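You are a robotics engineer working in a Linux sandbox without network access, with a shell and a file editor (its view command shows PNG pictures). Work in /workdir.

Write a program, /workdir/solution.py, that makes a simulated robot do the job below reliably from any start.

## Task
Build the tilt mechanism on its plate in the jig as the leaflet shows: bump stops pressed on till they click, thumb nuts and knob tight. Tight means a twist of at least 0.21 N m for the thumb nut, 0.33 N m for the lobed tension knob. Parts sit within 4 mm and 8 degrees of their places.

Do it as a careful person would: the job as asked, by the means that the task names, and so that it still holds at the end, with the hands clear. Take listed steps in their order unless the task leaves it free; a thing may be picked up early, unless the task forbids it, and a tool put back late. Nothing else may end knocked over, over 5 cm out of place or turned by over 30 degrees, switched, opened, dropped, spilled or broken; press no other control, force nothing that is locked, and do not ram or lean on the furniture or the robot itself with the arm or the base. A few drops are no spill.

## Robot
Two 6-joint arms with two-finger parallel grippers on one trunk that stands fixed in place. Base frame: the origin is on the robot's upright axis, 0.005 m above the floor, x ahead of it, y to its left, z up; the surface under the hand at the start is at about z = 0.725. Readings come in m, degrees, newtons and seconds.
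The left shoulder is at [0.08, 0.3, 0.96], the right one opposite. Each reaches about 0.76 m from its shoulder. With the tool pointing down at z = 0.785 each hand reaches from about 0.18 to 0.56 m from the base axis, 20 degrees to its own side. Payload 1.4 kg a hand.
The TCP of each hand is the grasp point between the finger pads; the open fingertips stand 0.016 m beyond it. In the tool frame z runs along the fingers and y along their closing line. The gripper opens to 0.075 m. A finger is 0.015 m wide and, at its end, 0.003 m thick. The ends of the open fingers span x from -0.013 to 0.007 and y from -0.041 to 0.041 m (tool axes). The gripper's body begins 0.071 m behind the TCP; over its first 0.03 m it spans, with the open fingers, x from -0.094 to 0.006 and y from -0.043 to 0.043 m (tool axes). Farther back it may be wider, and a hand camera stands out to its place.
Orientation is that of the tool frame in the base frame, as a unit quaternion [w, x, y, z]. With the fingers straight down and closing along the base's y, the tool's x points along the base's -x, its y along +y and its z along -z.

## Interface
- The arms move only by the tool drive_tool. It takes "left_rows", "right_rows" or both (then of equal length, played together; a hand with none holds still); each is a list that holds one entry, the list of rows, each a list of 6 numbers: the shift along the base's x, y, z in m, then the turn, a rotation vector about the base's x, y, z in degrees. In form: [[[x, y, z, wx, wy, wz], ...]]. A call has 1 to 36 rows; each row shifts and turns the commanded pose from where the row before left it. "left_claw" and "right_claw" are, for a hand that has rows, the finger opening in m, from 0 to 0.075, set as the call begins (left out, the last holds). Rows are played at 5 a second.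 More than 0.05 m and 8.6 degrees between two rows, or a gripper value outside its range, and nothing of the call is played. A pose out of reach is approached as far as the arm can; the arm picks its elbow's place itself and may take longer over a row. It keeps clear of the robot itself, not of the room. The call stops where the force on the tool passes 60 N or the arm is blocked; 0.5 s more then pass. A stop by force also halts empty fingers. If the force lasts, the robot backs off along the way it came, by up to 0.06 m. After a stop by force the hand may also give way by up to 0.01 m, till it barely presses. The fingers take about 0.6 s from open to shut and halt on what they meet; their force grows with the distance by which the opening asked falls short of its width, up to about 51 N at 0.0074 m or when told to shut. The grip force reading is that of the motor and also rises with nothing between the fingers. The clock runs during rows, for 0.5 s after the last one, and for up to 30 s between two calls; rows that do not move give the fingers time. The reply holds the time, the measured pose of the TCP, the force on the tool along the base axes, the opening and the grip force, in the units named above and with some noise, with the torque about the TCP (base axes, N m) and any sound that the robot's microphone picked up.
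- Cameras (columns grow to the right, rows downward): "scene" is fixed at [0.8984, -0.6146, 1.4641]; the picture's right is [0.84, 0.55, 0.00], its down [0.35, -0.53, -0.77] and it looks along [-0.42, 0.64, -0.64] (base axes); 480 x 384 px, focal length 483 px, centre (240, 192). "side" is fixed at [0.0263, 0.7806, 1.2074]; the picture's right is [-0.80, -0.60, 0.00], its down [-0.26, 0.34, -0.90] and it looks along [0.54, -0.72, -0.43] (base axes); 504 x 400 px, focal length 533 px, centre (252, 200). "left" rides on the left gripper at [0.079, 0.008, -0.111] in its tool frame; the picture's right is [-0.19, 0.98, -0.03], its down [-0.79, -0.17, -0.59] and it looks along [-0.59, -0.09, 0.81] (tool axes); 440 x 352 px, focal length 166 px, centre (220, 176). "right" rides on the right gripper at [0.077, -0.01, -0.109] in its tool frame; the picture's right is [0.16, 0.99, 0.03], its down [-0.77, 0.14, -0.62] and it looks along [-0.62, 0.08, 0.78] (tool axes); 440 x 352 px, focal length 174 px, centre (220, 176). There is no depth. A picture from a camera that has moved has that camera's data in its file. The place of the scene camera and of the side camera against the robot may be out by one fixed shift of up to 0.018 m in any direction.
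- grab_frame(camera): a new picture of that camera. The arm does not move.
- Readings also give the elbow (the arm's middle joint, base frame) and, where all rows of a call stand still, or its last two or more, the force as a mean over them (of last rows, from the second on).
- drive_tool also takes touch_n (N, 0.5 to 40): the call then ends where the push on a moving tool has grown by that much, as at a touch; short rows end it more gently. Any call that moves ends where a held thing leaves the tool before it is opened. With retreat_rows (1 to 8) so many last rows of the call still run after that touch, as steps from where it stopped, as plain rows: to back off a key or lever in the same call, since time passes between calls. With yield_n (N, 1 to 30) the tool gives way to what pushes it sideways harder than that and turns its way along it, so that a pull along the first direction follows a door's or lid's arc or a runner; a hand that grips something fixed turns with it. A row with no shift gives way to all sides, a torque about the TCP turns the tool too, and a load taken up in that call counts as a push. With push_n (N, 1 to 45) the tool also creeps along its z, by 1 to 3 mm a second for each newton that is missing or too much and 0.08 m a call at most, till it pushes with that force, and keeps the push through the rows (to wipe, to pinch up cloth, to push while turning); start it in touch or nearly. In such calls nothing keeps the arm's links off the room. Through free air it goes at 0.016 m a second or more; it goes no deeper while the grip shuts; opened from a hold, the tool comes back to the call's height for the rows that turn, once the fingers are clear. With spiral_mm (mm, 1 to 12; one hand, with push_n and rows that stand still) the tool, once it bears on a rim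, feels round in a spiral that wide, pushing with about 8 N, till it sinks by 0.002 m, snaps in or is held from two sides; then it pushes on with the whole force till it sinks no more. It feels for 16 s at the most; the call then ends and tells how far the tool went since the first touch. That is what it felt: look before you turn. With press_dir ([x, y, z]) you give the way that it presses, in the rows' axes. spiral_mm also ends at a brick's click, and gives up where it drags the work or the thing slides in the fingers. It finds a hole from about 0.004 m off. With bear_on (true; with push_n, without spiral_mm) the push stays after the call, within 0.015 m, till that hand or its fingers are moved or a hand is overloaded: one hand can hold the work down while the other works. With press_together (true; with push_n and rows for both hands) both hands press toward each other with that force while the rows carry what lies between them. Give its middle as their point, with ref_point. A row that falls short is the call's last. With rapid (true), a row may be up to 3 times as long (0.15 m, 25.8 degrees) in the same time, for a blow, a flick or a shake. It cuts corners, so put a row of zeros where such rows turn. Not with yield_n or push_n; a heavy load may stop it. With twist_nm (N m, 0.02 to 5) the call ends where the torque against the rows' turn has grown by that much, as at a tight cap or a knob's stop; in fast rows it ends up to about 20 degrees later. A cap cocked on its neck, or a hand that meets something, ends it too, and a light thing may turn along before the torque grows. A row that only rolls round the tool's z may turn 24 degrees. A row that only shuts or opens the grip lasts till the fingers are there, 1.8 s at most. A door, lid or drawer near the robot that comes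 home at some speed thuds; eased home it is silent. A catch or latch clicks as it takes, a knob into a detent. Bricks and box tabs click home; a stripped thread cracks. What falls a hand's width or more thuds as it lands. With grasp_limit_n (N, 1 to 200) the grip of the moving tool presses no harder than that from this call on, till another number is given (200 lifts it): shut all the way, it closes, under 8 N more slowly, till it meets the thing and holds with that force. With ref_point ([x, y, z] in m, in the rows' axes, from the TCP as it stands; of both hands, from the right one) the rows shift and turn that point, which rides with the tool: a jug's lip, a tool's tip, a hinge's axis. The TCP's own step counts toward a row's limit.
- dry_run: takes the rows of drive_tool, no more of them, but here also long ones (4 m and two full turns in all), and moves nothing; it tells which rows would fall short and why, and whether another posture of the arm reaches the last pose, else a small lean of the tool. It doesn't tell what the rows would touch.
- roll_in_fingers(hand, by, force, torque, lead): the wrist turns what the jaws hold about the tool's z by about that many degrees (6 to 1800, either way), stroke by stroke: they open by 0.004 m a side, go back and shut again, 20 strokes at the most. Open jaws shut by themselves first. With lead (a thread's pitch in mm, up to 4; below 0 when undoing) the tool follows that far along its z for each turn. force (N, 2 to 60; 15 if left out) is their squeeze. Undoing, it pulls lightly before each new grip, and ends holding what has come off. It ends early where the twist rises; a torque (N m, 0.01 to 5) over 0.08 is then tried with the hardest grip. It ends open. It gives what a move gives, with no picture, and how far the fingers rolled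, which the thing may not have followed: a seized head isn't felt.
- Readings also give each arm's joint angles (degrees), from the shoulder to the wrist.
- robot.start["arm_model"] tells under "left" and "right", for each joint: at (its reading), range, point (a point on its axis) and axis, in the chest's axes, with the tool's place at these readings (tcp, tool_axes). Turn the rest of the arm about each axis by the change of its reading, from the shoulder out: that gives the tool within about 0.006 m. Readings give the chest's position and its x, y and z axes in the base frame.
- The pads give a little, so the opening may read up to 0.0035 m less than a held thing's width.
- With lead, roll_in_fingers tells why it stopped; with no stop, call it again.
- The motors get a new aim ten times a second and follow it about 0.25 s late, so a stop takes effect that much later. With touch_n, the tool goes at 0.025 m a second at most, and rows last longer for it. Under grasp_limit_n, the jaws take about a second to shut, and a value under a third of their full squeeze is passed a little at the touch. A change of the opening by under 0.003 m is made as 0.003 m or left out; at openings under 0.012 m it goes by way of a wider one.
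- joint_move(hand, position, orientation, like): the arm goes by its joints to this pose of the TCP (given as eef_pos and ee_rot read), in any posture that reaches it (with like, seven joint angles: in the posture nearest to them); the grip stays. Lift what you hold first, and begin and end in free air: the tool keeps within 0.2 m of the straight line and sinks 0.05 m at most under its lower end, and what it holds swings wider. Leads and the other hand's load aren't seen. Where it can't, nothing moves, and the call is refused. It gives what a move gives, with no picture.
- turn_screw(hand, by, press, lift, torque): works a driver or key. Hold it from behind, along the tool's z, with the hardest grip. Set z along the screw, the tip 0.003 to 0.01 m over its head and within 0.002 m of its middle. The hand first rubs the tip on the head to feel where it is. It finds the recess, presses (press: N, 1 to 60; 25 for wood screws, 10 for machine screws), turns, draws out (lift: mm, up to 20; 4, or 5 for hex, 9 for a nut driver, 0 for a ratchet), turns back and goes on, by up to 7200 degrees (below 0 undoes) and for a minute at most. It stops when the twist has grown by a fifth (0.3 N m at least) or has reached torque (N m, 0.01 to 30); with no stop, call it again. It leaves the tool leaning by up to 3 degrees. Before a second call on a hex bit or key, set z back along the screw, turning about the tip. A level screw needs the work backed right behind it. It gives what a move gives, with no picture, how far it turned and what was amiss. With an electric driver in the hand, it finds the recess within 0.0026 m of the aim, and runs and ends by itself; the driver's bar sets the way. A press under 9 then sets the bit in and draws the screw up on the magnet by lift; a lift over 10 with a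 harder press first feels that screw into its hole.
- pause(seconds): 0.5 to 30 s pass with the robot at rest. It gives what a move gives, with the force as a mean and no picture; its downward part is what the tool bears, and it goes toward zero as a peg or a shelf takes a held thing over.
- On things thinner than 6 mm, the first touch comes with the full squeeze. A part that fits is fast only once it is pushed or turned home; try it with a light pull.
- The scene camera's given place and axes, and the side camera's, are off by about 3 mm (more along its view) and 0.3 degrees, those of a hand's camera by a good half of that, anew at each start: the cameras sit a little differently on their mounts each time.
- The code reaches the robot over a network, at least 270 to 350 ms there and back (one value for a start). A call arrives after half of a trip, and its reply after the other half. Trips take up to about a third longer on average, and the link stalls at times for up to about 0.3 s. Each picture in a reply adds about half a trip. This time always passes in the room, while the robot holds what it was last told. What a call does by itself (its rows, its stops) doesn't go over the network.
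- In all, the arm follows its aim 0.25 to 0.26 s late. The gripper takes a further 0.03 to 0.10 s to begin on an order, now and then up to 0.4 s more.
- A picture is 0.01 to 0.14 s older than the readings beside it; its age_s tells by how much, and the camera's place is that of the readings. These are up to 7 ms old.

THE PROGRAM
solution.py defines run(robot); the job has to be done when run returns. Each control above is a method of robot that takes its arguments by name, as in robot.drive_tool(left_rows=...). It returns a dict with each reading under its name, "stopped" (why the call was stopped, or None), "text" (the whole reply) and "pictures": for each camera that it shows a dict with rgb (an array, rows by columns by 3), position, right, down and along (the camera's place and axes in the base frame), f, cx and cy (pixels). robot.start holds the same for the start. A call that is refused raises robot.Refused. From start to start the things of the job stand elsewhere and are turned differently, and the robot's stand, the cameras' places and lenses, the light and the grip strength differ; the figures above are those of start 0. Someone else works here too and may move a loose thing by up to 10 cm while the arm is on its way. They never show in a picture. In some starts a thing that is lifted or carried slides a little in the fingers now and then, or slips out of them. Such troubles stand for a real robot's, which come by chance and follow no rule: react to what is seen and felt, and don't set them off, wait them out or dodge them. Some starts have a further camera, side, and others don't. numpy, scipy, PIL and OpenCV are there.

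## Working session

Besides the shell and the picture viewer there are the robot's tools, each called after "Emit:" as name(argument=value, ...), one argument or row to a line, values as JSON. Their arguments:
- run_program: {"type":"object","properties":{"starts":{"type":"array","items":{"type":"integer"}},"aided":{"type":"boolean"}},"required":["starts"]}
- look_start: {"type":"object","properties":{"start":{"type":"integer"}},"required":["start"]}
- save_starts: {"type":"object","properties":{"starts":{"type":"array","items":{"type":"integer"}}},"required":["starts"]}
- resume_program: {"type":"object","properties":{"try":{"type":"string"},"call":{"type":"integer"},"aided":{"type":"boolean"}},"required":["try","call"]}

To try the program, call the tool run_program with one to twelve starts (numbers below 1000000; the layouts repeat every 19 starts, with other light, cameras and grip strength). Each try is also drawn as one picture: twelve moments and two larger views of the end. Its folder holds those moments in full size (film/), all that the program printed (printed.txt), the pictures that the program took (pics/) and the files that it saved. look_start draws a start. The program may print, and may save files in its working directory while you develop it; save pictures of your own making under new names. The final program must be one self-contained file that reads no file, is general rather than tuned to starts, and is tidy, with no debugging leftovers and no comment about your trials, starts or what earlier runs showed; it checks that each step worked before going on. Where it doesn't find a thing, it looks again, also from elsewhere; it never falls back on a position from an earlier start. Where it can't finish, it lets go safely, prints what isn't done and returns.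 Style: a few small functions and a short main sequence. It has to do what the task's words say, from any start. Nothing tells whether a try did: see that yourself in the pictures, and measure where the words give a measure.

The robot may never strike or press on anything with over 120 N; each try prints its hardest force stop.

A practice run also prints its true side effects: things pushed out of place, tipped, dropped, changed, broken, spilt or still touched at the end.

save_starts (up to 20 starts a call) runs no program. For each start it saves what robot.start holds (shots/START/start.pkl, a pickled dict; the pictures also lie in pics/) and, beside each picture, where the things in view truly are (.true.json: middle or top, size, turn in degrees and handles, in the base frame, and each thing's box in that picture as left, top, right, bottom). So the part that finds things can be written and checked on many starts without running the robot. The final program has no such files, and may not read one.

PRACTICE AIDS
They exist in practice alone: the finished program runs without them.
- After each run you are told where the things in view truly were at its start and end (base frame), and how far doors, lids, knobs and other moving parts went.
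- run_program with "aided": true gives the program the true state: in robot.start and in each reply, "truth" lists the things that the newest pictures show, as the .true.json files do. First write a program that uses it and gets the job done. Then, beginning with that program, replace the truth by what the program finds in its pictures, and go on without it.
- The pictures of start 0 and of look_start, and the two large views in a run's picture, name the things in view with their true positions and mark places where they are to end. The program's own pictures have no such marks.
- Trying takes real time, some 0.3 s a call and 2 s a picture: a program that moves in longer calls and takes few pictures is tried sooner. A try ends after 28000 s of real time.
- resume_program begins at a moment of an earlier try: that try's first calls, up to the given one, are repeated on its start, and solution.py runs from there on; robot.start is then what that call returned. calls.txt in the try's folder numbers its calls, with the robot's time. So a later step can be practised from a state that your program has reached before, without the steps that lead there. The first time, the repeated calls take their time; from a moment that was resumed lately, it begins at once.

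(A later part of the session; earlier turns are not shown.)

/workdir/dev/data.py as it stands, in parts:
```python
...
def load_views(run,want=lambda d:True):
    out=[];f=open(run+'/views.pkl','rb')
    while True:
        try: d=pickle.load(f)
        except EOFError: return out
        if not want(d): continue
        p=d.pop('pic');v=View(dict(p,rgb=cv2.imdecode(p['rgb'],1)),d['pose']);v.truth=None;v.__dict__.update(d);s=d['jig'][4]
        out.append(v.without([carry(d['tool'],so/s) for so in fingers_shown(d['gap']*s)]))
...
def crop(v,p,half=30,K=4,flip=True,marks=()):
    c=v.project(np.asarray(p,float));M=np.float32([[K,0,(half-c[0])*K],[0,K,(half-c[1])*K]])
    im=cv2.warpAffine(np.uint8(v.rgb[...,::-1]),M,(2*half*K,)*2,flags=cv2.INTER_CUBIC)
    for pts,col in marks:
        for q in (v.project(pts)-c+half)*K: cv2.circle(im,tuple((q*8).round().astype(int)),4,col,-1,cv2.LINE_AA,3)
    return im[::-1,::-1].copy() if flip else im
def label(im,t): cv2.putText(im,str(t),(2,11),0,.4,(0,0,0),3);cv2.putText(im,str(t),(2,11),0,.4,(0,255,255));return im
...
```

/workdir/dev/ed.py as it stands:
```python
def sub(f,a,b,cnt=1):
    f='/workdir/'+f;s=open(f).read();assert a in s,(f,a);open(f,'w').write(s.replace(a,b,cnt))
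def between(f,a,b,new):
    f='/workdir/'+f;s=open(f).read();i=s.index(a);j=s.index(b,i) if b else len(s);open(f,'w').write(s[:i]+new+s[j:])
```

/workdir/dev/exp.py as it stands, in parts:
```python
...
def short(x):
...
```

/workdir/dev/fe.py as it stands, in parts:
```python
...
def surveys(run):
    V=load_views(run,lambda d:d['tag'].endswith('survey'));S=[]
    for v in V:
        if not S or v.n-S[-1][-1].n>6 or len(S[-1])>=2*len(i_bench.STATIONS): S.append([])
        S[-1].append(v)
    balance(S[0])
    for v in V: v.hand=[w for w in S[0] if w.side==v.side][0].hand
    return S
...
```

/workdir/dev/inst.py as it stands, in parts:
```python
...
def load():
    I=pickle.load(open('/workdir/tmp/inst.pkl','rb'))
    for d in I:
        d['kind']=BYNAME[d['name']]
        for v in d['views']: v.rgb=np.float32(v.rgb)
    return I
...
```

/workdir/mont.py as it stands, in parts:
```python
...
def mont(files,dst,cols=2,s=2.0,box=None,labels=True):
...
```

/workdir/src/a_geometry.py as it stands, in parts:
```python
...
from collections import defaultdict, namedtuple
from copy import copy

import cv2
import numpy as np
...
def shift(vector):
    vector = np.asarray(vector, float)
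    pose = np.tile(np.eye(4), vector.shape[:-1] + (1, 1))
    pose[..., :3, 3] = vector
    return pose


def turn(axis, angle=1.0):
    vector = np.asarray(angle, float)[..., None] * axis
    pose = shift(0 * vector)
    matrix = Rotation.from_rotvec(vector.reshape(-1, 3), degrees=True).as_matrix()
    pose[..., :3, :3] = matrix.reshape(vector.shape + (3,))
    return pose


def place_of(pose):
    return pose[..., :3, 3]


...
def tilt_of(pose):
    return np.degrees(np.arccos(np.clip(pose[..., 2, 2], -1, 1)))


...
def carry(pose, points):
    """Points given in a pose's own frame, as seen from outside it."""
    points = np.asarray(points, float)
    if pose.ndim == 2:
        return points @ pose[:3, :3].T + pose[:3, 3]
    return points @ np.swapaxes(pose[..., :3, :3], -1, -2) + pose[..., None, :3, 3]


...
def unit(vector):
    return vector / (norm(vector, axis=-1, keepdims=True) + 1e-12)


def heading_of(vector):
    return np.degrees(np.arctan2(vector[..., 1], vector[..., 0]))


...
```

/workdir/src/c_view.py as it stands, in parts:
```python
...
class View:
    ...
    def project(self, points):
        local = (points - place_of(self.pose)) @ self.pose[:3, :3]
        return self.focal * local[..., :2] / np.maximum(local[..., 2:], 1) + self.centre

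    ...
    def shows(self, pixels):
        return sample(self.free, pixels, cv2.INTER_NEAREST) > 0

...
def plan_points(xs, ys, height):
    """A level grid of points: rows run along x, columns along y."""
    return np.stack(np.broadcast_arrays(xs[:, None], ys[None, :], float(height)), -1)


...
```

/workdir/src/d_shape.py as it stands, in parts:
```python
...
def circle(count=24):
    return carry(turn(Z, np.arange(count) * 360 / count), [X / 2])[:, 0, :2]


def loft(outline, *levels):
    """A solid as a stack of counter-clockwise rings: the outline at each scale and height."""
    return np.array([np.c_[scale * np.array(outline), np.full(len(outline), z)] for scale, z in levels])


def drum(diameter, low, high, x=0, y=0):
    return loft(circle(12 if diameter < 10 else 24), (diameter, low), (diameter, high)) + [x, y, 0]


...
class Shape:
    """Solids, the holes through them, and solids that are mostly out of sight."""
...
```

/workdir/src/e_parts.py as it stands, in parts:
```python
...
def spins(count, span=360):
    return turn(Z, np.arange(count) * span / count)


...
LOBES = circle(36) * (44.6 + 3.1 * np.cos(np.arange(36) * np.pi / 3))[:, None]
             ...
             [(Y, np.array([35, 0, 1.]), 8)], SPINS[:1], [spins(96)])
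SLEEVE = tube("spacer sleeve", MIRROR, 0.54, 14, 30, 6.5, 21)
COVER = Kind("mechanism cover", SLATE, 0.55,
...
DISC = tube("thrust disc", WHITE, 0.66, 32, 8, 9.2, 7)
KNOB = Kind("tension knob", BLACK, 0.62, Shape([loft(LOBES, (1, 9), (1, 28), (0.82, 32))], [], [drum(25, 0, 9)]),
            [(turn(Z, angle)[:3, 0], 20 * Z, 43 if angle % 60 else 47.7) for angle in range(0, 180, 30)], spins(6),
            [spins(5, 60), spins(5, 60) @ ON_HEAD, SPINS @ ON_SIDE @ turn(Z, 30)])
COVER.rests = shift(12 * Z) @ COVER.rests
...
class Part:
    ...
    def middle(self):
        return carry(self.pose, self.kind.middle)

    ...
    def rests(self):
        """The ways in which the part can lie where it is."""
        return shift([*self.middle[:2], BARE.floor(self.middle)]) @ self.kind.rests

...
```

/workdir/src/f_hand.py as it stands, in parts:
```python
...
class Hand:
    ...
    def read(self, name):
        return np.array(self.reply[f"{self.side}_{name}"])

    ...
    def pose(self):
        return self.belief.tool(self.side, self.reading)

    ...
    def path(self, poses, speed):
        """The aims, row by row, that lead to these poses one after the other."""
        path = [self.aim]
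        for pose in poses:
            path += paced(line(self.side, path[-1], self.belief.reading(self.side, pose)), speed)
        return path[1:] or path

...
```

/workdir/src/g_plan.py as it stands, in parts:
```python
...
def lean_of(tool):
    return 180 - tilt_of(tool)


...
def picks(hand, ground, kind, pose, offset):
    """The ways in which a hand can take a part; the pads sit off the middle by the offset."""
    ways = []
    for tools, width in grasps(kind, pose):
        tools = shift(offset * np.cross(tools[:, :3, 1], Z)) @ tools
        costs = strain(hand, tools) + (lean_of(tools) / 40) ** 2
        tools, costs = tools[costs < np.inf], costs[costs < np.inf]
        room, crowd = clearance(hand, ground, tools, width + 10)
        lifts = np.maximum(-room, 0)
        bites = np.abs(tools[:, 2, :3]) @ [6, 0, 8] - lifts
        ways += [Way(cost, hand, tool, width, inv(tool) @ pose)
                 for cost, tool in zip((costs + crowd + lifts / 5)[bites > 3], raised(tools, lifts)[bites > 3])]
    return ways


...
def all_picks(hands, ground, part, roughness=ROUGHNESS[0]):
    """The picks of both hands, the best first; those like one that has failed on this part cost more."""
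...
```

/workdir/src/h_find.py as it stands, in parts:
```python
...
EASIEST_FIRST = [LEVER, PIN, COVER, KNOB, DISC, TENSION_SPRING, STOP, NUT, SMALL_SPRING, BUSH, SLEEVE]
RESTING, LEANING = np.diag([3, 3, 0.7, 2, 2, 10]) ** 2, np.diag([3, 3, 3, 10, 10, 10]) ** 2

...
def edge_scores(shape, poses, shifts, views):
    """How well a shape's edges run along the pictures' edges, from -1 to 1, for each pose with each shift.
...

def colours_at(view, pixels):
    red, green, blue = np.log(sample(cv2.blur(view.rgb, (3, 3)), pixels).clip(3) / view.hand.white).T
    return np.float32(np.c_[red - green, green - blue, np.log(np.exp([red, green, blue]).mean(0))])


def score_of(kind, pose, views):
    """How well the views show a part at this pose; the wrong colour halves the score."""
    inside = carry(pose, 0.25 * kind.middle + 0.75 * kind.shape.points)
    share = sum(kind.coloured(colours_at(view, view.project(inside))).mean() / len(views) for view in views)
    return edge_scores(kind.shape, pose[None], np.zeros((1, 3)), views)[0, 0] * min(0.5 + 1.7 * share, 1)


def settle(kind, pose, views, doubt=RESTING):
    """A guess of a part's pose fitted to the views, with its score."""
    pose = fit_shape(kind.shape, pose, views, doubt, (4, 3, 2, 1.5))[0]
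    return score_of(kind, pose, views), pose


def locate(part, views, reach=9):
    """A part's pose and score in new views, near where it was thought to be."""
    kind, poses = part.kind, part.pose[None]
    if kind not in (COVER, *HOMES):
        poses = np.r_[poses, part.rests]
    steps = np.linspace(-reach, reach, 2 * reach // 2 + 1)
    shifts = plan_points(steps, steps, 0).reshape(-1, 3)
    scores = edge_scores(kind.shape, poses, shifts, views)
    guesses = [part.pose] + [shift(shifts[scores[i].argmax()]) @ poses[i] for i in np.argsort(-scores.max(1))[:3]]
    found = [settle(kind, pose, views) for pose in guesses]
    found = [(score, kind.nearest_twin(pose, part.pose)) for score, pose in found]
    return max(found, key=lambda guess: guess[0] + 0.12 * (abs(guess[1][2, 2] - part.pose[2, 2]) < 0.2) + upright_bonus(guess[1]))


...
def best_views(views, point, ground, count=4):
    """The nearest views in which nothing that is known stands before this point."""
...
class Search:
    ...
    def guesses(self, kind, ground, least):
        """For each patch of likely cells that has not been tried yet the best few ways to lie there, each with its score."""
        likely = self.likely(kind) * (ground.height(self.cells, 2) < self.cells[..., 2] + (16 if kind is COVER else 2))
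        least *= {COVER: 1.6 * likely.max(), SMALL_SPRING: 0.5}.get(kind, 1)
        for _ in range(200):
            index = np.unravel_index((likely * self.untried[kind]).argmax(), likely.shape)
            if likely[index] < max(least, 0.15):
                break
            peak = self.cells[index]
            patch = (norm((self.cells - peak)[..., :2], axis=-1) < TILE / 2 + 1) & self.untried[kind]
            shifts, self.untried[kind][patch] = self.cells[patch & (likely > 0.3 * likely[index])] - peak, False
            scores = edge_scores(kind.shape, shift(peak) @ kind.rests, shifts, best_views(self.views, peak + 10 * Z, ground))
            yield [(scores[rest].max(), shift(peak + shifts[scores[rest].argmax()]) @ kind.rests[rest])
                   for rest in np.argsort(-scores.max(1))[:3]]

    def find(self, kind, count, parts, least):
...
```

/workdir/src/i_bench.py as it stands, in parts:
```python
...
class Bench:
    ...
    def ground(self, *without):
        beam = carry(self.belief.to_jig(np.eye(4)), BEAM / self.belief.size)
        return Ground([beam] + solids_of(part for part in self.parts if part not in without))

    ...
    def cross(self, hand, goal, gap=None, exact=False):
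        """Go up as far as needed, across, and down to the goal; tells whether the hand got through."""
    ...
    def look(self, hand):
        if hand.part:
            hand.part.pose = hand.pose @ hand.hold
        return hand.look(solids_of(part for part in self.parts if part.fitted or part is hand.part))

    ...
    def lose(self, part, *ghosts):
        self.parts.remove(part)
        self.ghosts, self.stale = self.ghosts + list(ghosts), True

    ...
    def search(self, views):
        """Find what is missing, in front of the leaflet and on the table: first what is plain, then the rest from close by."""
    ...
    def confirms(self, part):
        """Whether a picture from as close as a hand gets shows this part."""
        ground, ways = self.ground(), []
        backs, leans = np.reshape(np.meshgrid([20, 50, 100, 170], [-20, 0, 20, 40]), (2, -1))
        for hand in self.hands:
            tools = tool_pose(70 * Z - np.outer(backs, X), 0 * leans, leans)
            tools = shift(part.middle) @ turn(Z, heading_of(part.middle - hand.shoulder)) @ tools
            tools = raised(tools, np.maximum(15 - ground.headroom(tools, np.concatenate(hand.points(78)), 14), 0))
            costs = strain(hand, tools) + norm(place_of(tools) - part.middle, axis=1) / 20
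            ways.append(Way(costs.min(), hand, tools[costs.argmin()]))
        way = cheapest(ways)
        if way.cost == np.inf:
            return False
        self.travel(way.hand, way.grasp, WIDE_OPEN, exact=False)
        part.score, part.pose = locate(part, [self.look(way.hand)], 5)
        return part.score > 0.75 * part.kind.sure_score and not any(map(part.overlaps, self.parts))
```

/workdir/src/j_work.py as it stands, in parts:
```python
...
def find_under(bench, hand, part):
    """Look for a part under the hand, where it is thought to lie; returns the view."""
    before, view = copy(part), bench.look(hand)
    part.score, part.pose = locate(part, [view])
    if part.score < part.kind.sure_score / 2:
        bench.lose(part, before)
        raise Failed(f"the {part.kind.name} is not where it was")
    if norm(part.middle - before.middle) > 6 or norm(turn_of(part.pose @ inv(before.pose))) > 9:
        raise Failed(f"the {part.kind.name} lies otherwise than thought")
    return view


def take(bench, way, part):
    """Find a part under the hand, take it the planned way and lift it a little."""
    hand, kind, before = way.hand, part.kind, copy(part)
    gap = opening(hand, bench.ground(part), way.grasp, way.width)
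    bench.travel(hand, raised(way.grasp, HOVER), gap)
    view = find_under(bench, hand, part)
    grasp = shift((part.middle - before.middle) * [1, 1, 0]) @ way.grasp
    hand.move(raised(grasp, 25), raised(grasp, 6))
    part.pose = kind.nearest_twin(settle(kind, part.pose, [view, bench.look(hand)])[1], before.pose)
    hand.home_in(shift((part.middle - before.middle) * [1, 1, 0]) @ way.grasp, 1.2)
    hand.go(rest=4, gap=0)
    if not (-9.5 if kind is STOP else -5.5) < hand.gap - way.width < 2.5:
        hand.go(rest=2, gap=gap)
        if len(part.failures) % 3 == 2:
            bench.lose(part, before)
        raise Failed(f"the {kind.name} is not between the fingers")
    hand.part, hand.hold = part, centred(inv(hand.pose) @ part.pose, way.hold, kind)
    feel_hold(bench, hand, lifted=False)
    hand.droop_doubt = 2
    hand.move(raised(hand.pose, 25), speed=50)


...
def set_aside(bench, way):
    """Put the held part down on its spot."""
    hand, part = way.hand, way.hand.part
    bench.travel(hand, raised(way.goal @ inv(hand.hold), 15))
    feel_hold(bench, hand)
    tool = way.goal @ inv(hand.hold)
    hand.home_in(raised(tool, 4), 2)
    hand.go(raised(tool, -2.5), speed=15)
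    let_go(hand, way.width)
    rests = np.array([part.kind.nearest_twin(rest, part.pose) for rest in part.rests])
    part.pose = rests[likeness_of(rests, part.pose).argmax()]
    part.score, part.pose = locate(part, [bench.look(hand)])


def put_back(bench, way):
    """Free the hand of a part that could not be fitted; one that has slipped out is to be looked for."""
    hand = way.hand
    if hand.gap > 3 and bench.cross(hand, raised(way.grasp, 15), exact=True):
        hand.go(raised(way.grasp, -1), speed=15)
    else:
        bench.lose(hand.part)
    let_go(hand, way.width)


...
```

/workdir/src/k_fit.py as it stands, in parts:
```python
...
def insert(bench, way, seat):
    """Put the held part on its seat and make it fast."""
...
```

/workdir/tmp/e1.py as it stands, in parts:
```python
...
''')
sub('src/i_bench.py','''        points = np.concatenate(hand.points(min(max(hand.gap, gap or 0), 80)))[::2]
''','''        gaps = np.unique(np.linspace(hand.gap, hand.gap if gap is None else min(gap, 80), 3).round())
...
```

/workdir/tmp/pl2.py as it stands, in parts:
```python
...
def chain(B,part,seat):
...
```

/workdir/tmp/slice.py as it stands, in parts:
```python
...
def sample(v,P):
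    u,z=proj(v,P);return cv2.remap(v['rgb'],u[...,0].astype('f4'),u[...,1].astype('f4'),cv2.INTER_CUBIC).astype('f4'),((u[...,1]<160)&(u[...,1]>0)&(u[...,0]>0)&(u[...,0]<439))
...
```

```bash
cd /workdir; sleep 60; cat tmp/mk.log; ls -la tmp/cands.pkl; cat tmp/pl2.py
```

```text
"random placements: pl2.py seed count"
import sys;sys.path[:0]=['/workdir/dev','/workdir/src']
import exp
from exp import *
from dry import Dry
exp.log=lambda *a:None
def chain(B,part,seat):
    out=[];t=time.time()
    for _ in range(6):
        way,last=plan(B.hands,B.ground(part),part,seat)
        if not way.hand: out.append('NONE');break
        T=way.goal@inv(way.hold)
        out.append('%s c%.1f w%.0f l%.0f>%.0f t%.0f'%(way.hand.side[0],way.cost,way.width,lean_of(way.grasp)*-np.sign(way.grasp[2,0]+1e-9),lean_of(T)*-np.sign(T[2,0]+1e-9),tilt_of(way.goal)))
        part.pose=way.goal;part.moves+=1
        if last and seat: break
        r=part.rests;r=np.array([part.kind.nearest_twin(x,part.pose) for x in r]);part.pose=r[likeness_of(r,part.pose).argmax()]
    else: out.append('LOOP')
    return out,time.time()-t
def setup(i):
    D=pickle.load(open(f'/workdir/tmp/parts_survey.pkl','rb'));i=list(D)[i%len(D)]
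    B=Bench(Dry(i));j,L=D[i];B.belief.mean[:5]=j;B.belief.mean[:2]=398,0
    B.parts=[p for p in (Part(BYNAME[n],p) for n,p in L) if BARE.floor(p.middle)>=0];return B
def case(s):
    rng=np.random.default_rng(s);B=setup(s);kind=[STOP,BUSH,BUSH,SMALL_SPRING,SLEEVE,NUT,TENSION_SPRING,KNOB,DISC][s%9]
    k=[i for i,x in enumerate(SEATS) if x.kind is kind];k=k[rng.integers(len(k))];seat=SEATS[k]
    for x in SEATS[:k]:
        B.parts=[p for p in B.parts if p.kind is not x.kind or p.fitted];q=Part(x.kind,x.pose);q.fitted=True;B.parts.append(q)
    G=B.ground();ups=np.unique(kind.rests[:,2,:3].round(2),axis=0);up=ups[rng.integers(len(ups))];rest=kind.rests[np.argmax(kind.rests[:,2,:3]@up)]
    if kind is DISC: rest=kind.rests[0]
    while True:
        far=rng.random()<.4
        p=np.array([rng.uniform(280,375) if far else rng.uniform(-170,200),rng.uniform(-400,400),0]);p[2]=BARE.floor(p)
        pose=shift(p)@turn(Z,rng.uniform(0,360))@rest;r=min(norm((p-h.shoulder)[:2]) for h in B.hands)*B.belief.size
        if G.headroom(pose,kind.shape.corners,2)>-.5 and G.height(p,8)<=p[2] and r<705: break
    part=Part(kind,pose);B.parts.append(part);return B,part,seat,r,up
if __name__=='__main__':
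    for s in (range(int(sys.argv[1]),int(sys.argv[2]),2) if sys.argv[1]!='l' else map(int,sys.argv[2:])):
        B,part,seat,r,up=case(s);t=short(part);o,dt=chain(B,part,seat)
        if len(o)>3 or o[-1] in('NONE','LOOP') or float(o[-1].split()[1][1:])>9 or dt>40 or sys.argv[1]=='l': print(s,t,up,'r%.0f'%r,o,'%.0fs'%dt,flush=True)ls: cannot access 'tmp/cands.pkl': No such file or directory
```

```bash
cd /workdir; for i in $(seq 50); do [ -f tmp/cands.pkl ] && break; sleep 10; done; cat tmp/mk.log; ps aux | grep mk.py | head -3; cat > tmp/ft.py <<'E'
import sys;sys.path.insert(0,'/workdir/dev')
from fe import *
C=pickle.load(open('tmp/cands.pkl','rb'))
def each(kinds):
    for run in sorted({c['run'] for c in C}):
        S=surveys(run);V={v.n:v for s in S for v in s}
        for c in C:
            if c['run']==run and c['kind'] in kinds: yield c,[V[n] for n in c['ns']]
if __name__=='__main__':
    ims=[];seen=set()
    for c,W in each(['tension knob']):
        key=int(c['run'].split('start')[1])%19
        if key in seen or key not in(5,13,12,10,2,3): continue
        seen.add(key);p=Part(KNOB,c['pose'])
        for v in (W*4)[:4]:
            im=crop(v,p.middle,22,5);im=np.uint8(255*(im/255)**.5)
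            ims.append(label(im,'%s %d d%.0f'%(c['run'][9:],v.n,norm(place_of(v.pose)-p.middle))))
    mont(ims,'tmp/a.png',8,1)
E
python3 tmp/ft.py
```

```text
  File "/workdir/tmp/ft.py", line 3, in <module>
    C=pickle.load(open('tmp/cands.pkl','rb'))
                  ~~~~^^^^^^^^^^^^^^^^^^^^^^
FileNotFoundError: [Errno 2] No such file or directory: 'tmp/cands.pkl'
```

```bash
cd /workdir; for i in $(seq 55); do [ -f tmp/cands.pkl ] && break; sleep 10; done; cat tmp/mk.log; sleep 2; python3 tmp/ft.py
```

```text
runs/013_start0 54 no truth
runs/013_start0 206 no truth
runs/013_start18 54 no truth
runs/013_start18 246 no truth
runs/013_start25 54 no truth
runs/013_start25 262 no truth
runs/013_start3 54 no truth
runs/013_start3 198 no truth
runs/013_start4 54 no truth
runs/013_start4 210 no truth
runs/013_start10 54 no truth
runs/013_start10 213 no truth
runs/013_start21 54 no truth
runs/013_start21 262 no truth
runs/013_start27 54 no truth
runs/013_start27 167 no truth
runs/013_start30 54 no truth
runs/013_start30 179 no truth
runs/013_start7 54 no truth
runs/013_start7 245 no truth
```

View /workdir/tmp/a.png

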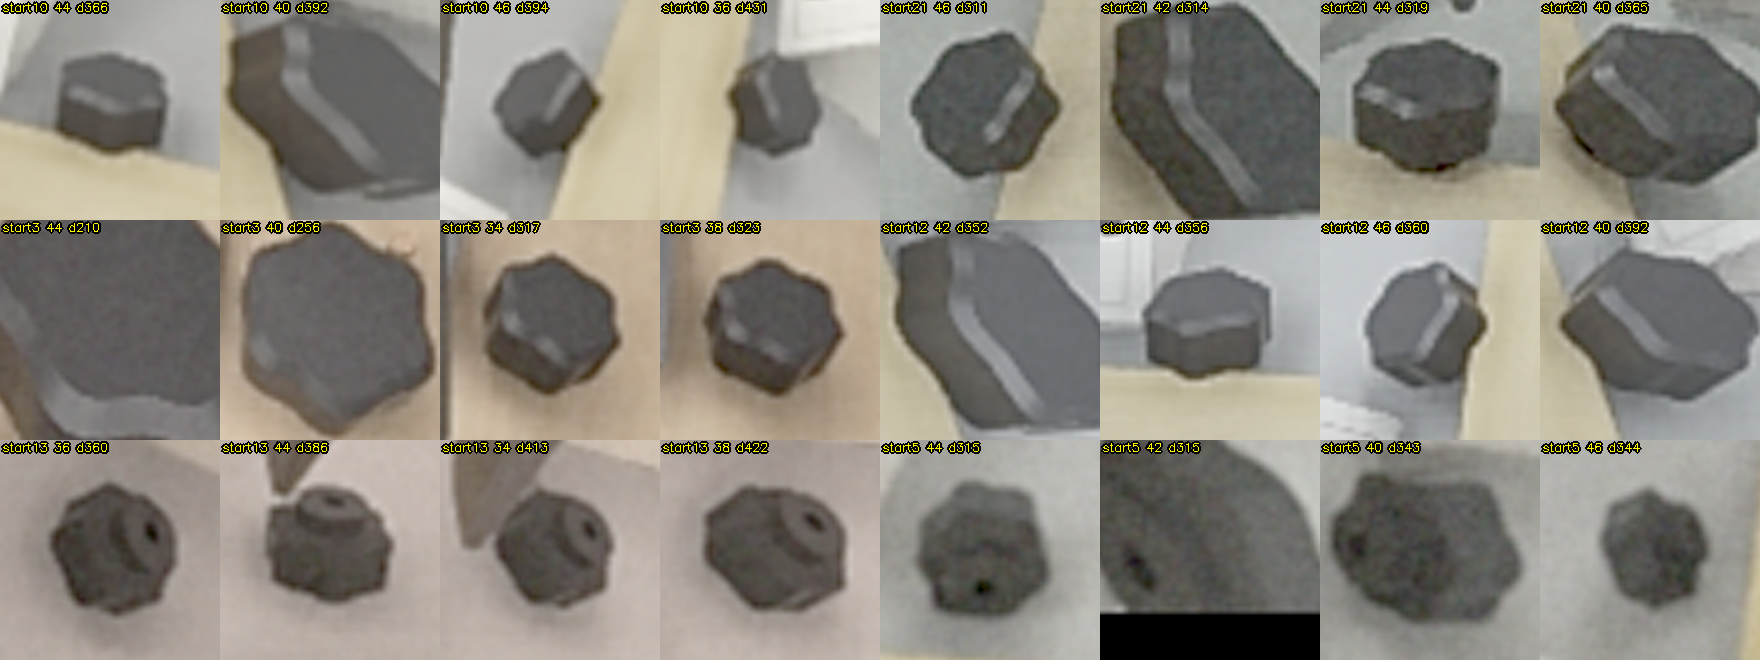

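```bash
cd /workdir; cat > tmp/ft2.py <<'E'
import sys;sys.path.insert(0,'/workdir/tmp')
from ft import *
def dark(pose,view,rings):
    best=(0,0,0)
    g=view.rgb.mean(-1)+4
    for z,sg,D in rings:
        c=carry(pose,[0,0,z]);s=place_of(view.pose)-c;f=unit(s)@pose[:3,2]*sg
        if f<=0: continue
        ring=lambda d:view.project(carry(pose,loft(circle(12),(d,z))[0]))
        area=cv2.contourArea(np.float32(ring(D)))*view.shows(view.project(c))
        inner=sample(g,np.r_[ring(D*.5),ring(0)]).min();rim=np.median(sample(g,ring(D*2)))
        best=(area,np.log(rim/inner),f)
    return best
R={'spacer sleeve':[(0,-1,6.5),(30,1,6.5)]}
out=[]
for c,W in each(R):
    d=np.array([dark(c['pose'],v,R[c['kind']]) for v in W]);p=Part(SLEEVE,c['pose'])
    w=np.minimum(d[:,0],25)*d[:,2];out.append((c['run'][5:],c['lab'],c['score'],p.lying,p.middle.round(),(w@d[:,1])/(w.sum()+1e-9),w.sum(),c['ns']))
pickle.dump(out,open('tmp/ft2.pkl','wb'))
for lab in '+-?':
  for ly in (0,1):
    L=[o for o in out if o[1]==lab and o[3]==ly]
    print(lab,'lying' if ly else 'standing',len(L),' '.join('%d/%d/%d'%(100*o[2],100*o[5],o[6]) for o in sorted(L,key=lambda o:o[5])[::1+len(L)//50]))
E
python3 tmp/ft2.py
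```

```text
+ standing 75 63/100/54 58/111/32 50/121/30 64/128/58 55/142/72 58/145/40 70/145/54 68/150/72 53/152/92 61/153/45 60/154/62 71/156/65 62/157/46 57/159/28 54/164/91 69/169/45 66/173/90 65/179/45 65/181/59 58/182/54 68/184/59 54/189/50 63/190/31 66/200/30 61/204/35 74/205/50 67/210/40 57/213/47 65/219/36 63/225/34 71/233/43 65/237/51 70/242/48 64/269/73 69/277/32 68/292/34 79/313/63 75/344/54
+ lying 5 27/9/23 45/92/14 49/99/15 41/121/15 55/151/23
- standing 1 27/9/40
- lying 88 37/-17/17 38/-10/14 42/-7/13 39/-6/9 30/-4/3 33/-3/4 36/-2/0 32/-1/4 35/0/4 28/0/8 30/0/1 34/0/0 29/0/3 30/0/8 27/0/3 31/0/3 30/1/3 29/1/0 33/1/0 40/1/1 44/2/2 35/2/2 35/2/1 27/3/3 32/3/0 28/4/4 37/4/0 27/4/2 29/5/5 30/6/4 33/6/2 31/7/2 35/8/4 32/9/1 43/11/10 35/13/1 36/14/4 32/15/4 31/16/3 36/16/0 29/17/15 33/18/4 30/26/8 29/37/0
? standing 81 31/-28/59 53/86/26 60/96/33 60/106/31 55/126/37 39/134/21 62/135/51 59/139/54 67/142/54 60/148/45 73/152/87 64/155/44 69/161/69 65/165/65 50/169/44 66/173/35 60/178/64 67/183/40 70/184/42 64/197/72 67/199/54 64/203/70 71/205/69 72/208/57 80/211/66 61/214/53 63/217/29 70/224/34 71/228/60 76/230/59 73/230/59 64/236/59 70/238/36 73/242/60 74/246/77 69/253/46 58/255/26 65/274/32 76/286/64 37/296/41 72/342/55
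? lying 92 33/-16/2 33/-3/8 29/-2/6 37/-1/14 32/0/6 30/0/3 32/0/11 32/0/0 29/0/3 31/0/6 39/1/4 32/1/0 29/1/3 32/1/0 30/2/2 32/2/4 40/2/5 32/3/6 30/3/5 31/3/1 39/4/0 33/4/0 38/5/2 31/5/6 28/6/1 36/7/3 49/8/4 32/8/1 31/8/3 32/10/3 29/10/7 31/11/4 42/12/0 31/13/8 48/14/3 44/14/7 40/15/2 32/17/5 29/18/14 31/19/4 29/20/6 35/20/6 31/23/9 35/24/6 37/29/0 29/33/8
```

```bash
cd /workdir; cat > tmp/e2.py <<'E'
import sys;sys.path.insert(0,'/workdir/dev')
from ed import *
f='src/h_find.py'
sub(f,'''RESTING, LEANING =''','''BORE_MOUTHS = {SLEEVE: (0, 30), KNOB: (0,)}
RESTING, LEANING =''')
sub(f,'''def colours_at(''','''def bore_scores(kind, poses, shifts, views):
    """How clearly the bores that face the views show as dark spots, from 0 to 1, for each pose with each shift."""
    total, weight = np.zeros((2, len(poses), len(shifts)))
    for view, height in product(views, BORE_MOUTHS.get(kind, ())):
        rings = carry(poses, loft(circle(6), (3.5, height), (13.5, height)).reshape(-1, 3))[:, None] + shifts[:, None]
        facing = np.sum(unit(place_of(view.pose) - rings[:, :, 0]) * poses[:, None, :3, 2], -1) * np.sign(height - 1)
        pixels = view.project(rings)
        light = np.log(sample(view.rgb, pixels).mean(-1) + 4)
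        share = np.maximum(facing - 0.2, 0) * view.shows(pixels).all(-1)
        total += share * np.clip((np.median(light[..., 6:], -1) - light[..., :6].min(-1) - 0.25) / 0.5, 0, 1)
        weight += share
    return total / (weight + 0.05)


def match(kind, poses, shifts, views):
    return edge_scores(kind.shape, poses, shifts, views) + 0.3 * bore_scores(kind, poses, shifts, views)


def best_matches(kind, poses, shifts, views):
    """The best few of these poses and the best that points the other way, each with its best shift and its score."""
    scores = match(kind, poses, shifts, views)
    order = np.argsort(-scores.max(1))
    reverse = order[poses[order, :3, 2] @ poses[order[0], :3, 2] < -0.5]
    return [(scores[i].max(), shift(shifts[scores[i].argmax()]) @ poses[i]) for i in dict.fromkeys([*order[:3], *reverse[:1]])]


def colours_at(''')
sub(f,"return edge_scores(kind.shape, pose[None], np.zeros((1, 3)), views)[0, 0] *","return match(kind, pose[None], np.zeros((1, 3)), views)[0, 0] *")
sub(f,'''    steps = np.linspace(-reach, reach, 2 * reach // 2 + 1)
    shifts = plan_points(steps, steps, 0).reshape(-1, 3)
    scores = edge_scores(kind.shape, poses, shifts, views)
    guesses = [part.pose] + [shift(shifts[scores[i].argmax()]) @ poses[i] for i in np.argsort(-scores.max(1))[:3]]
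    found = [settle(kind, pose, views) for pose in guesses]
''','''    steps = np.linspace(-reach, reach, reach + 1)
    guesses = best_matches(kind, poses, plan_points(steps, steps, 0).reshape(-1, 3), views)
    found = [settle(kind, pose, views) for _, pose in [(part.score, part.pose)] + guesses]
''')
sub(f,'''            scores = edge_scores(kind.shape, shift(peak) @ kind.rests, shifts, best_views(self.views, peak + 10 * Z, ground))
            yield [(scores[rest].max(), shift(peak + shifts[scores[rest].argmax()]) @ kind.rests[rest])
                   for rest in np.argsort(-scores.max(1))[:3]]
''','''            yield best_matches(kind, shift(peak) @ kind.rests, shifts, best_views(self.views, peak + 10 * Z, ground))
''')
sub('src/a_geometry.py','from copy import copy\n','from copy import copy\nfrom itertools import product\n')
f='src/e_parts.py'
sub(f,'MIRROR, 0.54, 14, 30','MIRROR, 0.66, 14, 30')
sub(f,'''Shape([loft(LOBES, (1, 9), (1, 28), (0.82, 32))], [], [drum(25, 0, 9)]),
            [(turn(Z, angle)[:3, 0], 20 * Z, 43 if angle % 60 else 47.7) for angle in range(0, 180, 30)], spins(6),
''','''Shape([loft(LOBES, (1, 9), (1, 28), (0.82, 32))], [drum(25, 0, 9)[:1]], [drum(25, 0, 9)]),
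            [(turn(Z, angle)[:3, 0], 20 * Z, 43 if angle % 60 else 47.7) for angle in range(0, 180, 30)] + [(None, 3 * Z, 25)], spins(6),
''')
E
python3 tmp/e2.py; cat > tmp/ft3.py <<'E'
import sys;sys.path.insert(0,'/workdir/tmp')
from ft import *
for c,W in each(['tension knob']):
    p=Part(KNOB,c['pose']);s=np.linspace(-12,12,9)
    g=best_matches(KNOB,p.rests,plan_points(s,s,0).reshape(-1,3),W);o=[]
    for _,q in g:
        sc,q=settle(KNOB,q,W);o.append('%d b%d t%d h%d z%d'%(100*sc,100*bore_scores(KNOB,q[None],np.zeros((1,3)),W)[0,0],tilt_of(q),heading_of(q[:3,2])*(20<tilt_of(q)<160),carry(q,KNOB.middle)[2]))
    print(c['run'][9:],o[0],'|',o[-1])
E
python3 tmp/ft3.py | paste - - | cut -c1-200
```

```text
start0 85 b0 t1 h0 z16 | 66 b0 t179 h0 z20	start0 84 b0 t0 h0 z15 | 62 b0 t179 h0 z20
start10 82 b0 t6 h0 z5 | 48 b0 t177 h0 z6	start10 86 b0 t1 h0 z4 | 66 b0 t179 h0 z8
start18 90 b0 t1 h0 z16 | 70 b0 t179 h0 z21	start18 87 b0 t0 h0 z16 | 63 b0 t179 h0 z20
start21 87 b0 t1 h0 z16 | 69 b0 t179 h0 z21	start21 86 b89 t89 h-9 z10 | 75 b0 t89 h168 z10
start25 85 b0 t0 h0 z17 | 52 b0 t179 h0 z17	start25 90 b0 t0 h0 z16 | 64 b0 t179 h0 z21
start27 89 b0 t1 h0 z16 | 61 b0 t178 h0 z20	start27 86 b0 t0 h0 z16 | 57 b0 t172 h0 z17
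start3 88 b0 t0 h0 z16 | 64 b0 t179 h0 z21	start3 71 b0 t1 h0 z16 | 54 b4 t178 h0 z20
start30 88 b0 t0 h0 z17 | 68 b0 t179 h0 z21	start30 89 b0 t0 h0 z17 | 69 b0 t179 h0 z21
start4 85 b0 t1 h0 z16 | 65 b0 t178 h0 z20	start4 82 b0 t0 h0 z16 | 61 b0 t178 h0 z20
start7 81 b0 t0 h0 z17 | 63 b0 t179 h0 z21	start7 83 b0 t0 h0 z17 | 57 b0 t179 h0 z21
start1 89 b0 t0 h0 z16 | 69 b0 t179 h0 z21	start1 88 b0 t1 h0 z17 | 56 b0 t179 h0 z19
start12 88 b0 t5 h0 z5 | 66 b0 t176 h0 z9	start12 87 b0 t1 h0 z5 | 69 b0 t179 h0 z9
start13 93 b96 t178 h0 z4 | 83 b0 t0 h0 z2	start13 94 b96 t178 h0 z5 | 85 b0 t0 h0 z2
start2 89 b0 t1 h0 z16 | 69 b0 t179 h0 z21	start2 85 b0 t2 h0 z16 | 65 b0 t179 h0 z21
start33 87 b0 t0 h0 z17 | 50 b0 t177 h0 z17	start33 91 b0 t0 h0 z16 | 63 b0 t179 h0 z21
start34 86 b0 t0 h0 z17 | 60 b0 t179 h0 z21	start34 90 b0 t1 h0 z16 | 64 b0 t178 h0 z21
start35 89 b0 t1 h0 z16 | 63 b0 t179 h0 z20	start35 87 b0 t2 h0 z16 | 47 b0 t179 h0 z18
start36 89 b0 t1 h0 z16 | 65 b0 t178 h0 z20	start36 77 b0 t2 h0 z15 | 52 b0 t175 h0 z18
start5 78 b76 t91 h2 z9 | 82 b78 t91 h8 z9	start5 82 b79 t91 h15 z9 | 75 b0 t90 h-169 z9
start9 88 b0 t2 h0 z16 | 67 b0 t179 h0 z20	start9 62 b0 t1 h0 z16 | 45 b0 t178 h0 z17
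```

```bash
cd /workdir; python3 - <<'E'
import sys;sys.path.insert(0,'/workdir/dev')
from ed import *
sub('src/e_parts.py','[drum(25, 0, 9)[:1]], [drum(25, 0, 9)]','[], [drum(25, 0, 9)]')
E
python3 tmp/ft3.py | grep -E "b[1-9]"; cat > tmp/ft4.py <<'E'
import sys,re;sys.path.insert(0,'/workdir/dev')
from fe import *
for run in sorted(glob.glob('runs/015_*')):
    L=open(run+'/log.txt').read().split('\n');jobs=[]
    for i,l in enumerate(L):
        m=re.search(r'> (confirms|take).* sleeve\[(.*?)\] t(\d+) h(-?\d+)',l)
        if m and (m[1]=='confirms' or int(m[3])>20 and int(m[3])<160):
            loc=next(x for x in L[i:] if '< locate' in x);jobs.append((int(loc.split()[0]),m[1],np.array(m[2].split(),float),int(m[3]),int(m[4]),loc.split('(')[1][:4]))
    if not jobs: continue
    S=surveys(run)[0];V={v.n:v for v in load_views(run,lambda d:d['n'] in [j[0] for j in jobs])};seen=set()
    for n,w,mid,t,h,old in jobs:
        if (w,*(mid/15).round()) in seen: continue
        seen.add((w,*(mid/15).round()))
        v=V[n];v.hand=[x for x in S if x.side==v.side][0].hand
        p=Part(SLEEVE,shift(mid)@turn(Z,h)@turn(Y,t)@shift(-SLEEVE.middle));s,q=locate(p,[v],16)
        print(run[14:],n,w[:4],mid.round(),h,'old',old,'new %.2f b%.1f'%(s,bore_scores(SLEEVE,q[None],np.zeros((1,3)),[v])[0,0]),(Part(SLEEVE,q).middle-mid).round()[:2],'t%d h%d'%(tilt_of(q),heading_of(q[:3,2])))
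E
python3 tmp/ft4.py | sed -E 's/ +/ /g; s/([0-9])\./\1./g' | paste - - | cut -c1-220
```

```text
start21 89 b85 t89 h-10 z10 | 75 b0 t89 h168 z10
start3 71 b0 t1 h0 z16 | 69 b5 t178 h0 z20
start13 93 b96 t179 h0 z4 | 83 b0 t0 h0 z2
start13 95 b96 t179 h0 z4 | 85 b0 t0 h0 z2
start5 84 b76 t92 h0 z9 | 89 b78 t91 h7 z10
start5 87 b82 t91 h15 z9 | 85 b78 t92 h7 z9
1 58 conf [ 172. -121. 15.] 1 old 0.50 new 0.74 b0.8 [0. 0.] t0 h-72	1 717 conf [ 24. 460. -6.] 91 old 0.16 new 0.23 b0.0 [ -4. -10.] t88 h71
1 719 conf [172. 338. 15.] -4 old 0.00 new 0.00 b0.0 [-0. 0.] t0 h122	1 721 conf [-34. 332. 8.] 0 old 0.11 new 0.32 b0.8 [ -8. -15.] t90 h-5
1 723 conf [-70. 347. 5.] 175 old 0.12 new 0.32 b0.0 [ 11. -18.] t93 h-179	1 725 conf [-92. 352. 7.] 94 old 0.16 new 0.16 b0.0 [ 4. -5.] t89 h-179
1 727 conf [-39. 459. -5.] 110 old 0.19 new 0.20 b0.0 [-11. -0.] t90 h89	1 729 conf [165. 446. 3.] 1 old 0.07 new 0.06 b0.0 [-2. 0.] t0 h9
1 809 conf [ 23. 528. -4.] 89 old 0.04 new 0.32 b0.0 [ 20. -15.] t87 h93	1 811 conf [164. 519. 4.] 1 old 0.17 new 0.08 b0.0 [ 1. 12.] t0 h18
1 813 conf [-35. 393. 6.] 179 old 0.18 new 0.36 b0.0 [ -0. -14.] t90 h178	1 815 conf [ 85. 416. -6.] 80 old 0.34 new 0.33 b0.0 [ 6. -4.] t88 h71
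1 817 conf [-112. 343. 7.] 78 old 0.41 new 0.42 b0.0 [-3. 1.] t91 h88	1 819 conf [ -7. 393. 6.] 180 old 0.09 new 0.22 b0.0 [-15. 1.] t90 h178
12 57 conf [189. 297. 3.] 6 old 0.51 new 0.77 b0.9 [2. 0.] t0 h-18	13 56 conf [ -27. -143. 7.] 3 old 0.29 new 0.31 b0.0 [-10. 15.] t89 h0
13 59 conf [ 73. 374. 7.] 0 old 0.23 new 0.32 b0.5 [13. -9.] t88 h-10	13 62 conf [197. -42. -5.] 19 old 0.14 new 0.42 b0.9 [13. 4.] t89 h20
13 117 conf [113. 233. 7.] 42 old 0.29 new 0.35 b0.9 [ -6. -14.] t89 h-1	13 552 take [ 362. -108. -5.] 25 old 0.13 new 0.16 b0.0 [-11. 4.] t90 h92
13 608 conf [ 288. -164. -5.] 30 old 0.52 new 0.80 b0.9 [-0. 0.] t89 h27	13 610 take [ 287. -164. -5.] 27 old 0.45 new 0.72 b0.9 [-1. -1.] t90 h28
34 57 conf [ 73. 300. 14.] 0 old 0.60 new 0.87 b0.9 [0. 1.] t0 h22	35 60 conf [ 175. -104. 16.] 4 old 0.55 new 0.81 b0.9 [ 0. -1.] t0 h-176
35 62 conf [206. -2. -4.] -4 old 0.40 new 0.67 b0.9 [1. 1.] t89 h-4	35 65 conf [ -9. 342. 6.] 83 old 0.40 new 0.42 b0.0 [-14. 4.] t93 h91
35 68 conf [ -3. -385. 7.] 90 old 0.24 new 0.25 b0.0 [6. 6.] t88 h91	35 70 conf [-47. 2. 9.] 91 old 0.27 new 0.59 b0.7 [15. 0.] t91 h89
35 133 conf [ 64. 126. 8.] -2 old 0.29 new 0.38 b0.6 [1. 3.] t90 h-87	35 135 conf [ 166. -384. 7.] 88 old 0.28 new 0.34 b0.0 [-8. -4.] t89 h78
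35 138 conf [167. 391. 7.] 92 old 0.46 new 0.46 b0.0 [-10. -6.] t90 h88	35 229 take [158. 385. 6.] 89 old 0.42 new 0.40 b0.0 [ 2. -7.] t87 h93
35 231 take [159. 378. 8.] 90 old 0.17 new 0.32 b0.3 [-15. -18.] t88 h116	35 290 take [207. -1. -5.] -5 old 0.36 new 0.57 b0.9 [ 1. -2.] t87 h-6
36 245 conf [163. 28. 15.] -4 old 0.57 new 0.84 b0.9 [ 0. -0.] t0 h-175	9 56 conf [204. -68. -6.] 1 old 0.36 new 0.45 b0.9 [ 7. -7.] t89 h0
9 58 conf [ 39. -388. 8.] 95 old 0.33 new 0.36 b0.0 [-1. 8.] t90 h91	9 60 conf [-128. 3. -4.] 89 old 0.26 new 0.38 b0.0 [-16. 4.] t88 h124
9 62 conf [ 162. -387. 8.] 98 old 0.26 new 0.20 b0.0 [-8. 4.] t90 h84	9 122 conf [ 240. -259. -4.] 100 old 0.34 new 0.33 b0.0 [ 9. -3.] t91 h88
9 334 conf [342. -94. -5.] 7 old 0.34 new 0.80 b0.9 [16. -4.] t90 h7	9 336 conf [ 401. -280. -4.] 105 old 0.34 new 0.34 b0.0 [ 8. -3.] t90 h94
9 339 conf [-10. 350. 7.] 93 old 0.46 new 0.43 b0.0 [-3. -2.] t88 h90	9 559 take [-12. 347. 7.] 90 old 0.51 new 0.50 b0.0 [-8. 1.] t86 h89
9 561 take [-20. 348. 8.] 89 old 0.35 new 0.63 b0.9 [ 0. -10.] t89 h88	9 631 conf [ -78. -105. 8.] 90 old 0.27 new 0.54 b0.6 [-15. -1.] t96 h85
9 715 take [ 162. -384. 7.] 88 old 0.27 new 0.27 b0.0 [9. 1.] t90 h89	9 778 conf [170. 32. 6.] 96 old 0.20 new 0.42 b0.7 [-11. 13.] t88 h94
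9 780 conf [168. -21. 6.] 92 old 0.25 new 0.25 b0.0 [ 2. -3.] t91 h68	9 843 take [ 164. -378. 7.] 176 old 0.26 new 0.30 b0.0 [-17. -4.] t89 h92
9 906 conf [91. 75. 8.] 91 old 0.16 new 0.40 b0.7 [ 11. -15.] t89 h29	9 966 conf [13. 23. 8.] 87 old 0.23 new 0.47 b0.9 [-1. -3.] t90 h135
```

```bash
cd /workdir; dev/lg 015_start13 549 552 | cut -c1-170; M=1 dev/cr 015_start13 362,-108,-5 110 3 552 608
```

```text
 549 1216 look 123 [-0.49 -0.17 0.14 0.03 0.02 -0.03]
 549 1216 < move_part True
 549 1216 FITTED Seat(spacer sleeve [-28 88 4]) seen 0.48 [-0.3 -0.2 1.7 0.8 -1 -0.2]
 549 1216 > fit Seat(spacer sleeve [28 88 4])
 549 1216 > move_part sleeve[361.5 -107.6 -4.9] t90 h25 s0.55 Seat(spacer sleeve [28 88 4])
 549 1216 < plan (Way(right c4.4 w14 at[350 -113 4] lean54 hd25 ->[-95 -65 30] t180) False)
 549 1216 > take Way(right c4.4 w14 at[350 -113 4] lean54 hd25 ->[-95 -65 30] t180) sleeve[361.5 -107.6 -4.9] t90 h25 s0.55
 550 1221 l cross 12r [-165.4 428.3 193.8] err [3 -2.3 -2.3 0.3 -0.3 -0.2] F [-1 -1 -1] gap 37.7 
 551 1226 r glide 24r [352.1 -111.4 45.1] err [1.9 1.5 0.9 0.2 -0.1 0.2] F [-6 -1 -0] gap 38.1 
 552 1226 look 0 [0 0 0 0 0 0]
 552 1226 < locate (0.13 [361.2 -117.6 -4.1] t87.4)
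 552 1226 ! FAILED find_under the spacer sleeve is not where it was
 552 1226 ! FAILED take the spacer sleeve is not where it was
 552 1226 < move_part True
 552 1226 > survey 
```

View /workdir/tmp/a.png

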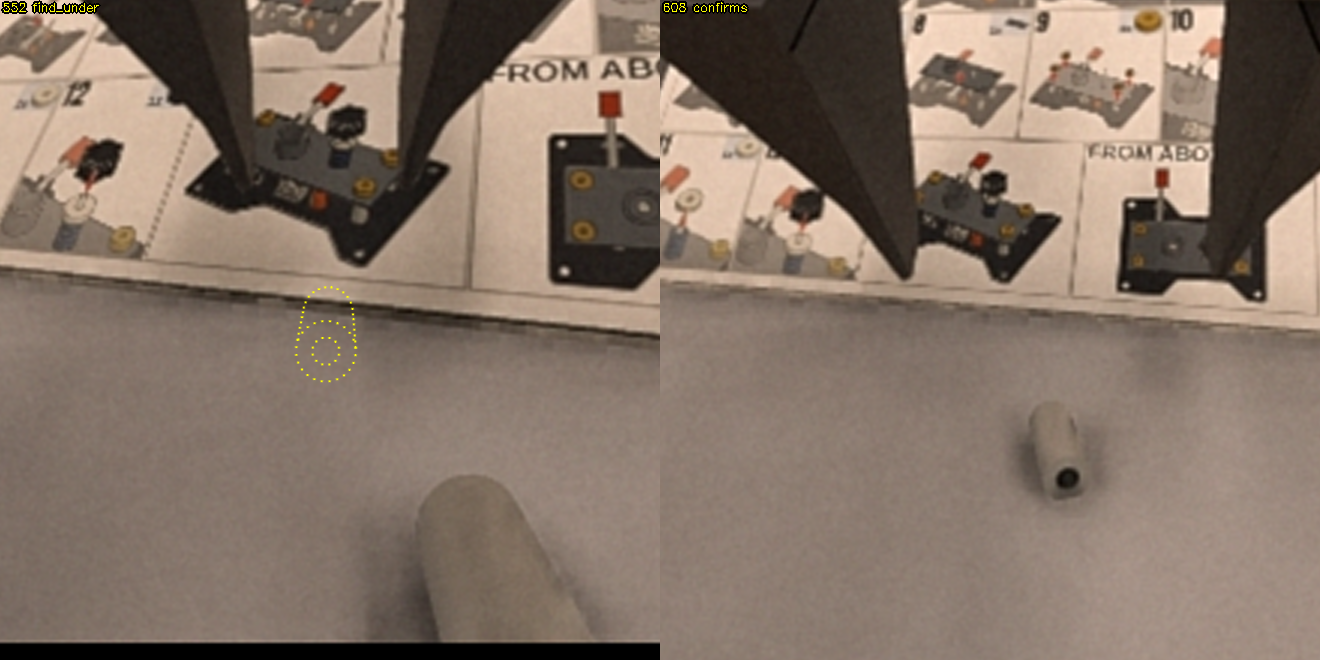

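```bash
cd /workdir; cat > tmp/e3.py <<'E'
import sys;sys.path.insert(0,'/workdir/dev')
from ed import *
f='src/h_find.py'
sub(f,'''def locate(part, views, reach=9):
    """A part's pose and score in new views, near where it was thought to be."""
    kind, poses = part.kind, part.pose[None]
''','''def locate(part, view, reach=9):
    """A part's score and pose in a new view, near where it was thought to be; farther if the view shows little of the jig."""
    kind, poses, views, reach = part.kind, part.pose[None], [view], reach + 8 * (view.agree < 80)
''')
sub('src/i_bench.py','locate(part, [self.look(way.hand)], 5)','locate(part, self.look(way.hand), 5)')
f='src/j_work.py'
sub(f,'locate(part, [view])','locate(part, view)')
sub(f,'locate(part, [bench.look(hand)])','locate(part, bench.look(hand))')
sub(f,'if part.score < part.kind.sure_score / 2:','if part.score < min(part.kind.sure_score / 2, 0.3):')
sub(f,'''        if len(part.failures) % 3 == 2:
            bench.lose(part, before)
''','')
sub('src/l_job.py','''            put_back(bench, way)
''','''            put_back(bench, way)
        elif part in bench.parts and len(part.failures) % 3 == 2:
            bench.lose(part, part)
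''')
sub('src/g_plan.py','''the pads sit off the middle by the offset."""''','''the pads sit off the middle by the offset, or more on a wide part."""''')
sub('src/g_plan.py','shift(offset * np.cross(','shift(offset * max(width / 28, 1) * np.cross(')
E
python3 tmp/e3.py; cat > tmp/pk.py <<'E'
import sys;sys.path[:0]=['/workdir/tmp']
from pl2 import *
for dx in (0,-12,8):
    B,n,_=pickle.load(open('runs/015_start13/ck_s17.pkl','rb'))
    p=[p for p in B.parts if p.kind is KNOB][0];p.pose=shift([*p.middle[:2]+[dx,0],TABLE])@KNOB.rests[6]
    print(dx,norm((p.middle-B.hands[1].shoulder)[:2])*B.belief.size,short(p),chain(B,p,SEATS[-1]))
E
python3 tmp/pk.py
```

```text
0 726.6205049471206 knob[ 434.3 -325.1    4. ] t180 h-168 s0.67 (['r c40.3 w25 l62>52 t170', 'r c2.7 w48 l48>-40 t92', 'r c2.5 w48 l-40>48 t2', 'r c0.2 w43 l-0>-0 t0'], 25.655412912368774)
-12 715.0145733810035 knob[ 422.3 -325.1    4. ] t180 h-168 s0.67 (['r c5.5 w25 l62>-28 t90', 'r c2.5 w48 l-40>48 t2', 'r c0.2 w43 l-0>-0 t0'], 6.345273971557617)
8 734.3578362367869 knob[ 442.3 -325.1    4. ] t180 h-168 s0.67 (['r c12.1 w25 l62>-28 t90', 'r c2.5 w48 l-40>48 t2', 'r c0.2 w43 l-0>-0 t0'], 6.75911021232605)
```

```bash
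cd /workdir; python3 - <<'E'
import sys;sys.path.insert(0,'/workdir/dev')
from ed import *
sub('src/e_parts.py','''[(turn(Z, angle)[:3, 0], 20 * Z, 43 if angle % 60 else 47.7) for angle in range(0, 180, 30)] + [(None, 3 * Z, 25)], spins(6),''','''[(turn(Z, angle)[:3, 0], 20 * Z, 43 if angle % 60 else 47.7) for angle in range(0, 180, 30)], spins(6),''')
E
cat > tmp/pk.py <<'E'
import sys;sys.path[:0]=['/workdir/tmp']
from pl2 import *
for dx in (0,8):
  for spin in (0,20,35,50):
    B,n,_=pickle.load(open('runs/015_start13/ck_s17.pkl','rb'))
    p=[p for p in B.parts if p.kind is KNOB][0];p.pose=shift([*p.middle[:2]+[dx,0],TABLE])@turn(Z,spin)@KNOB.rests[5]
    G=B.ground(p);print(dx,spin,[(o,[(round(w.cost,1),w.width,round(lean_of(w.grasp)),round(w.grasp[2,3])) for w in all_picks(B.hands[1:],G,p,[(a,o) for a in (0,-20,20)])[:1]]) for o in (0,-4,-8,-10)])
E
python3 tmp/pk.py | sed 's/np.float64//g'
```

```text
0 0 [(0, []), (-4, []), (-8, []), (-10, [((12.8), 43, 56, 8)])]
0 20 [(0, []), (-4, []), (-8, []), (-10, [((14.2), 43, 56, 8)])]
0 35 [(0, []), (-4, []), (-8, []), (-10, [((12.2), 47.7, 56, 8)])]
0 50 [(0, []), (-4, []), (-8, []), (-10, [((13.4), 47.7, 56, 8)])]
8 0 [(0, []), (-4, []), (-8, []), (-10, [])]
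8 20 [(0, []), (-4, []), (-8, []), (-10, [])]
8 35 [(0, []), (-4, []), (-8, []), (-10, [])]
8 50 [(0, []), (-4, []), (-8, []), (-10, [])]
```

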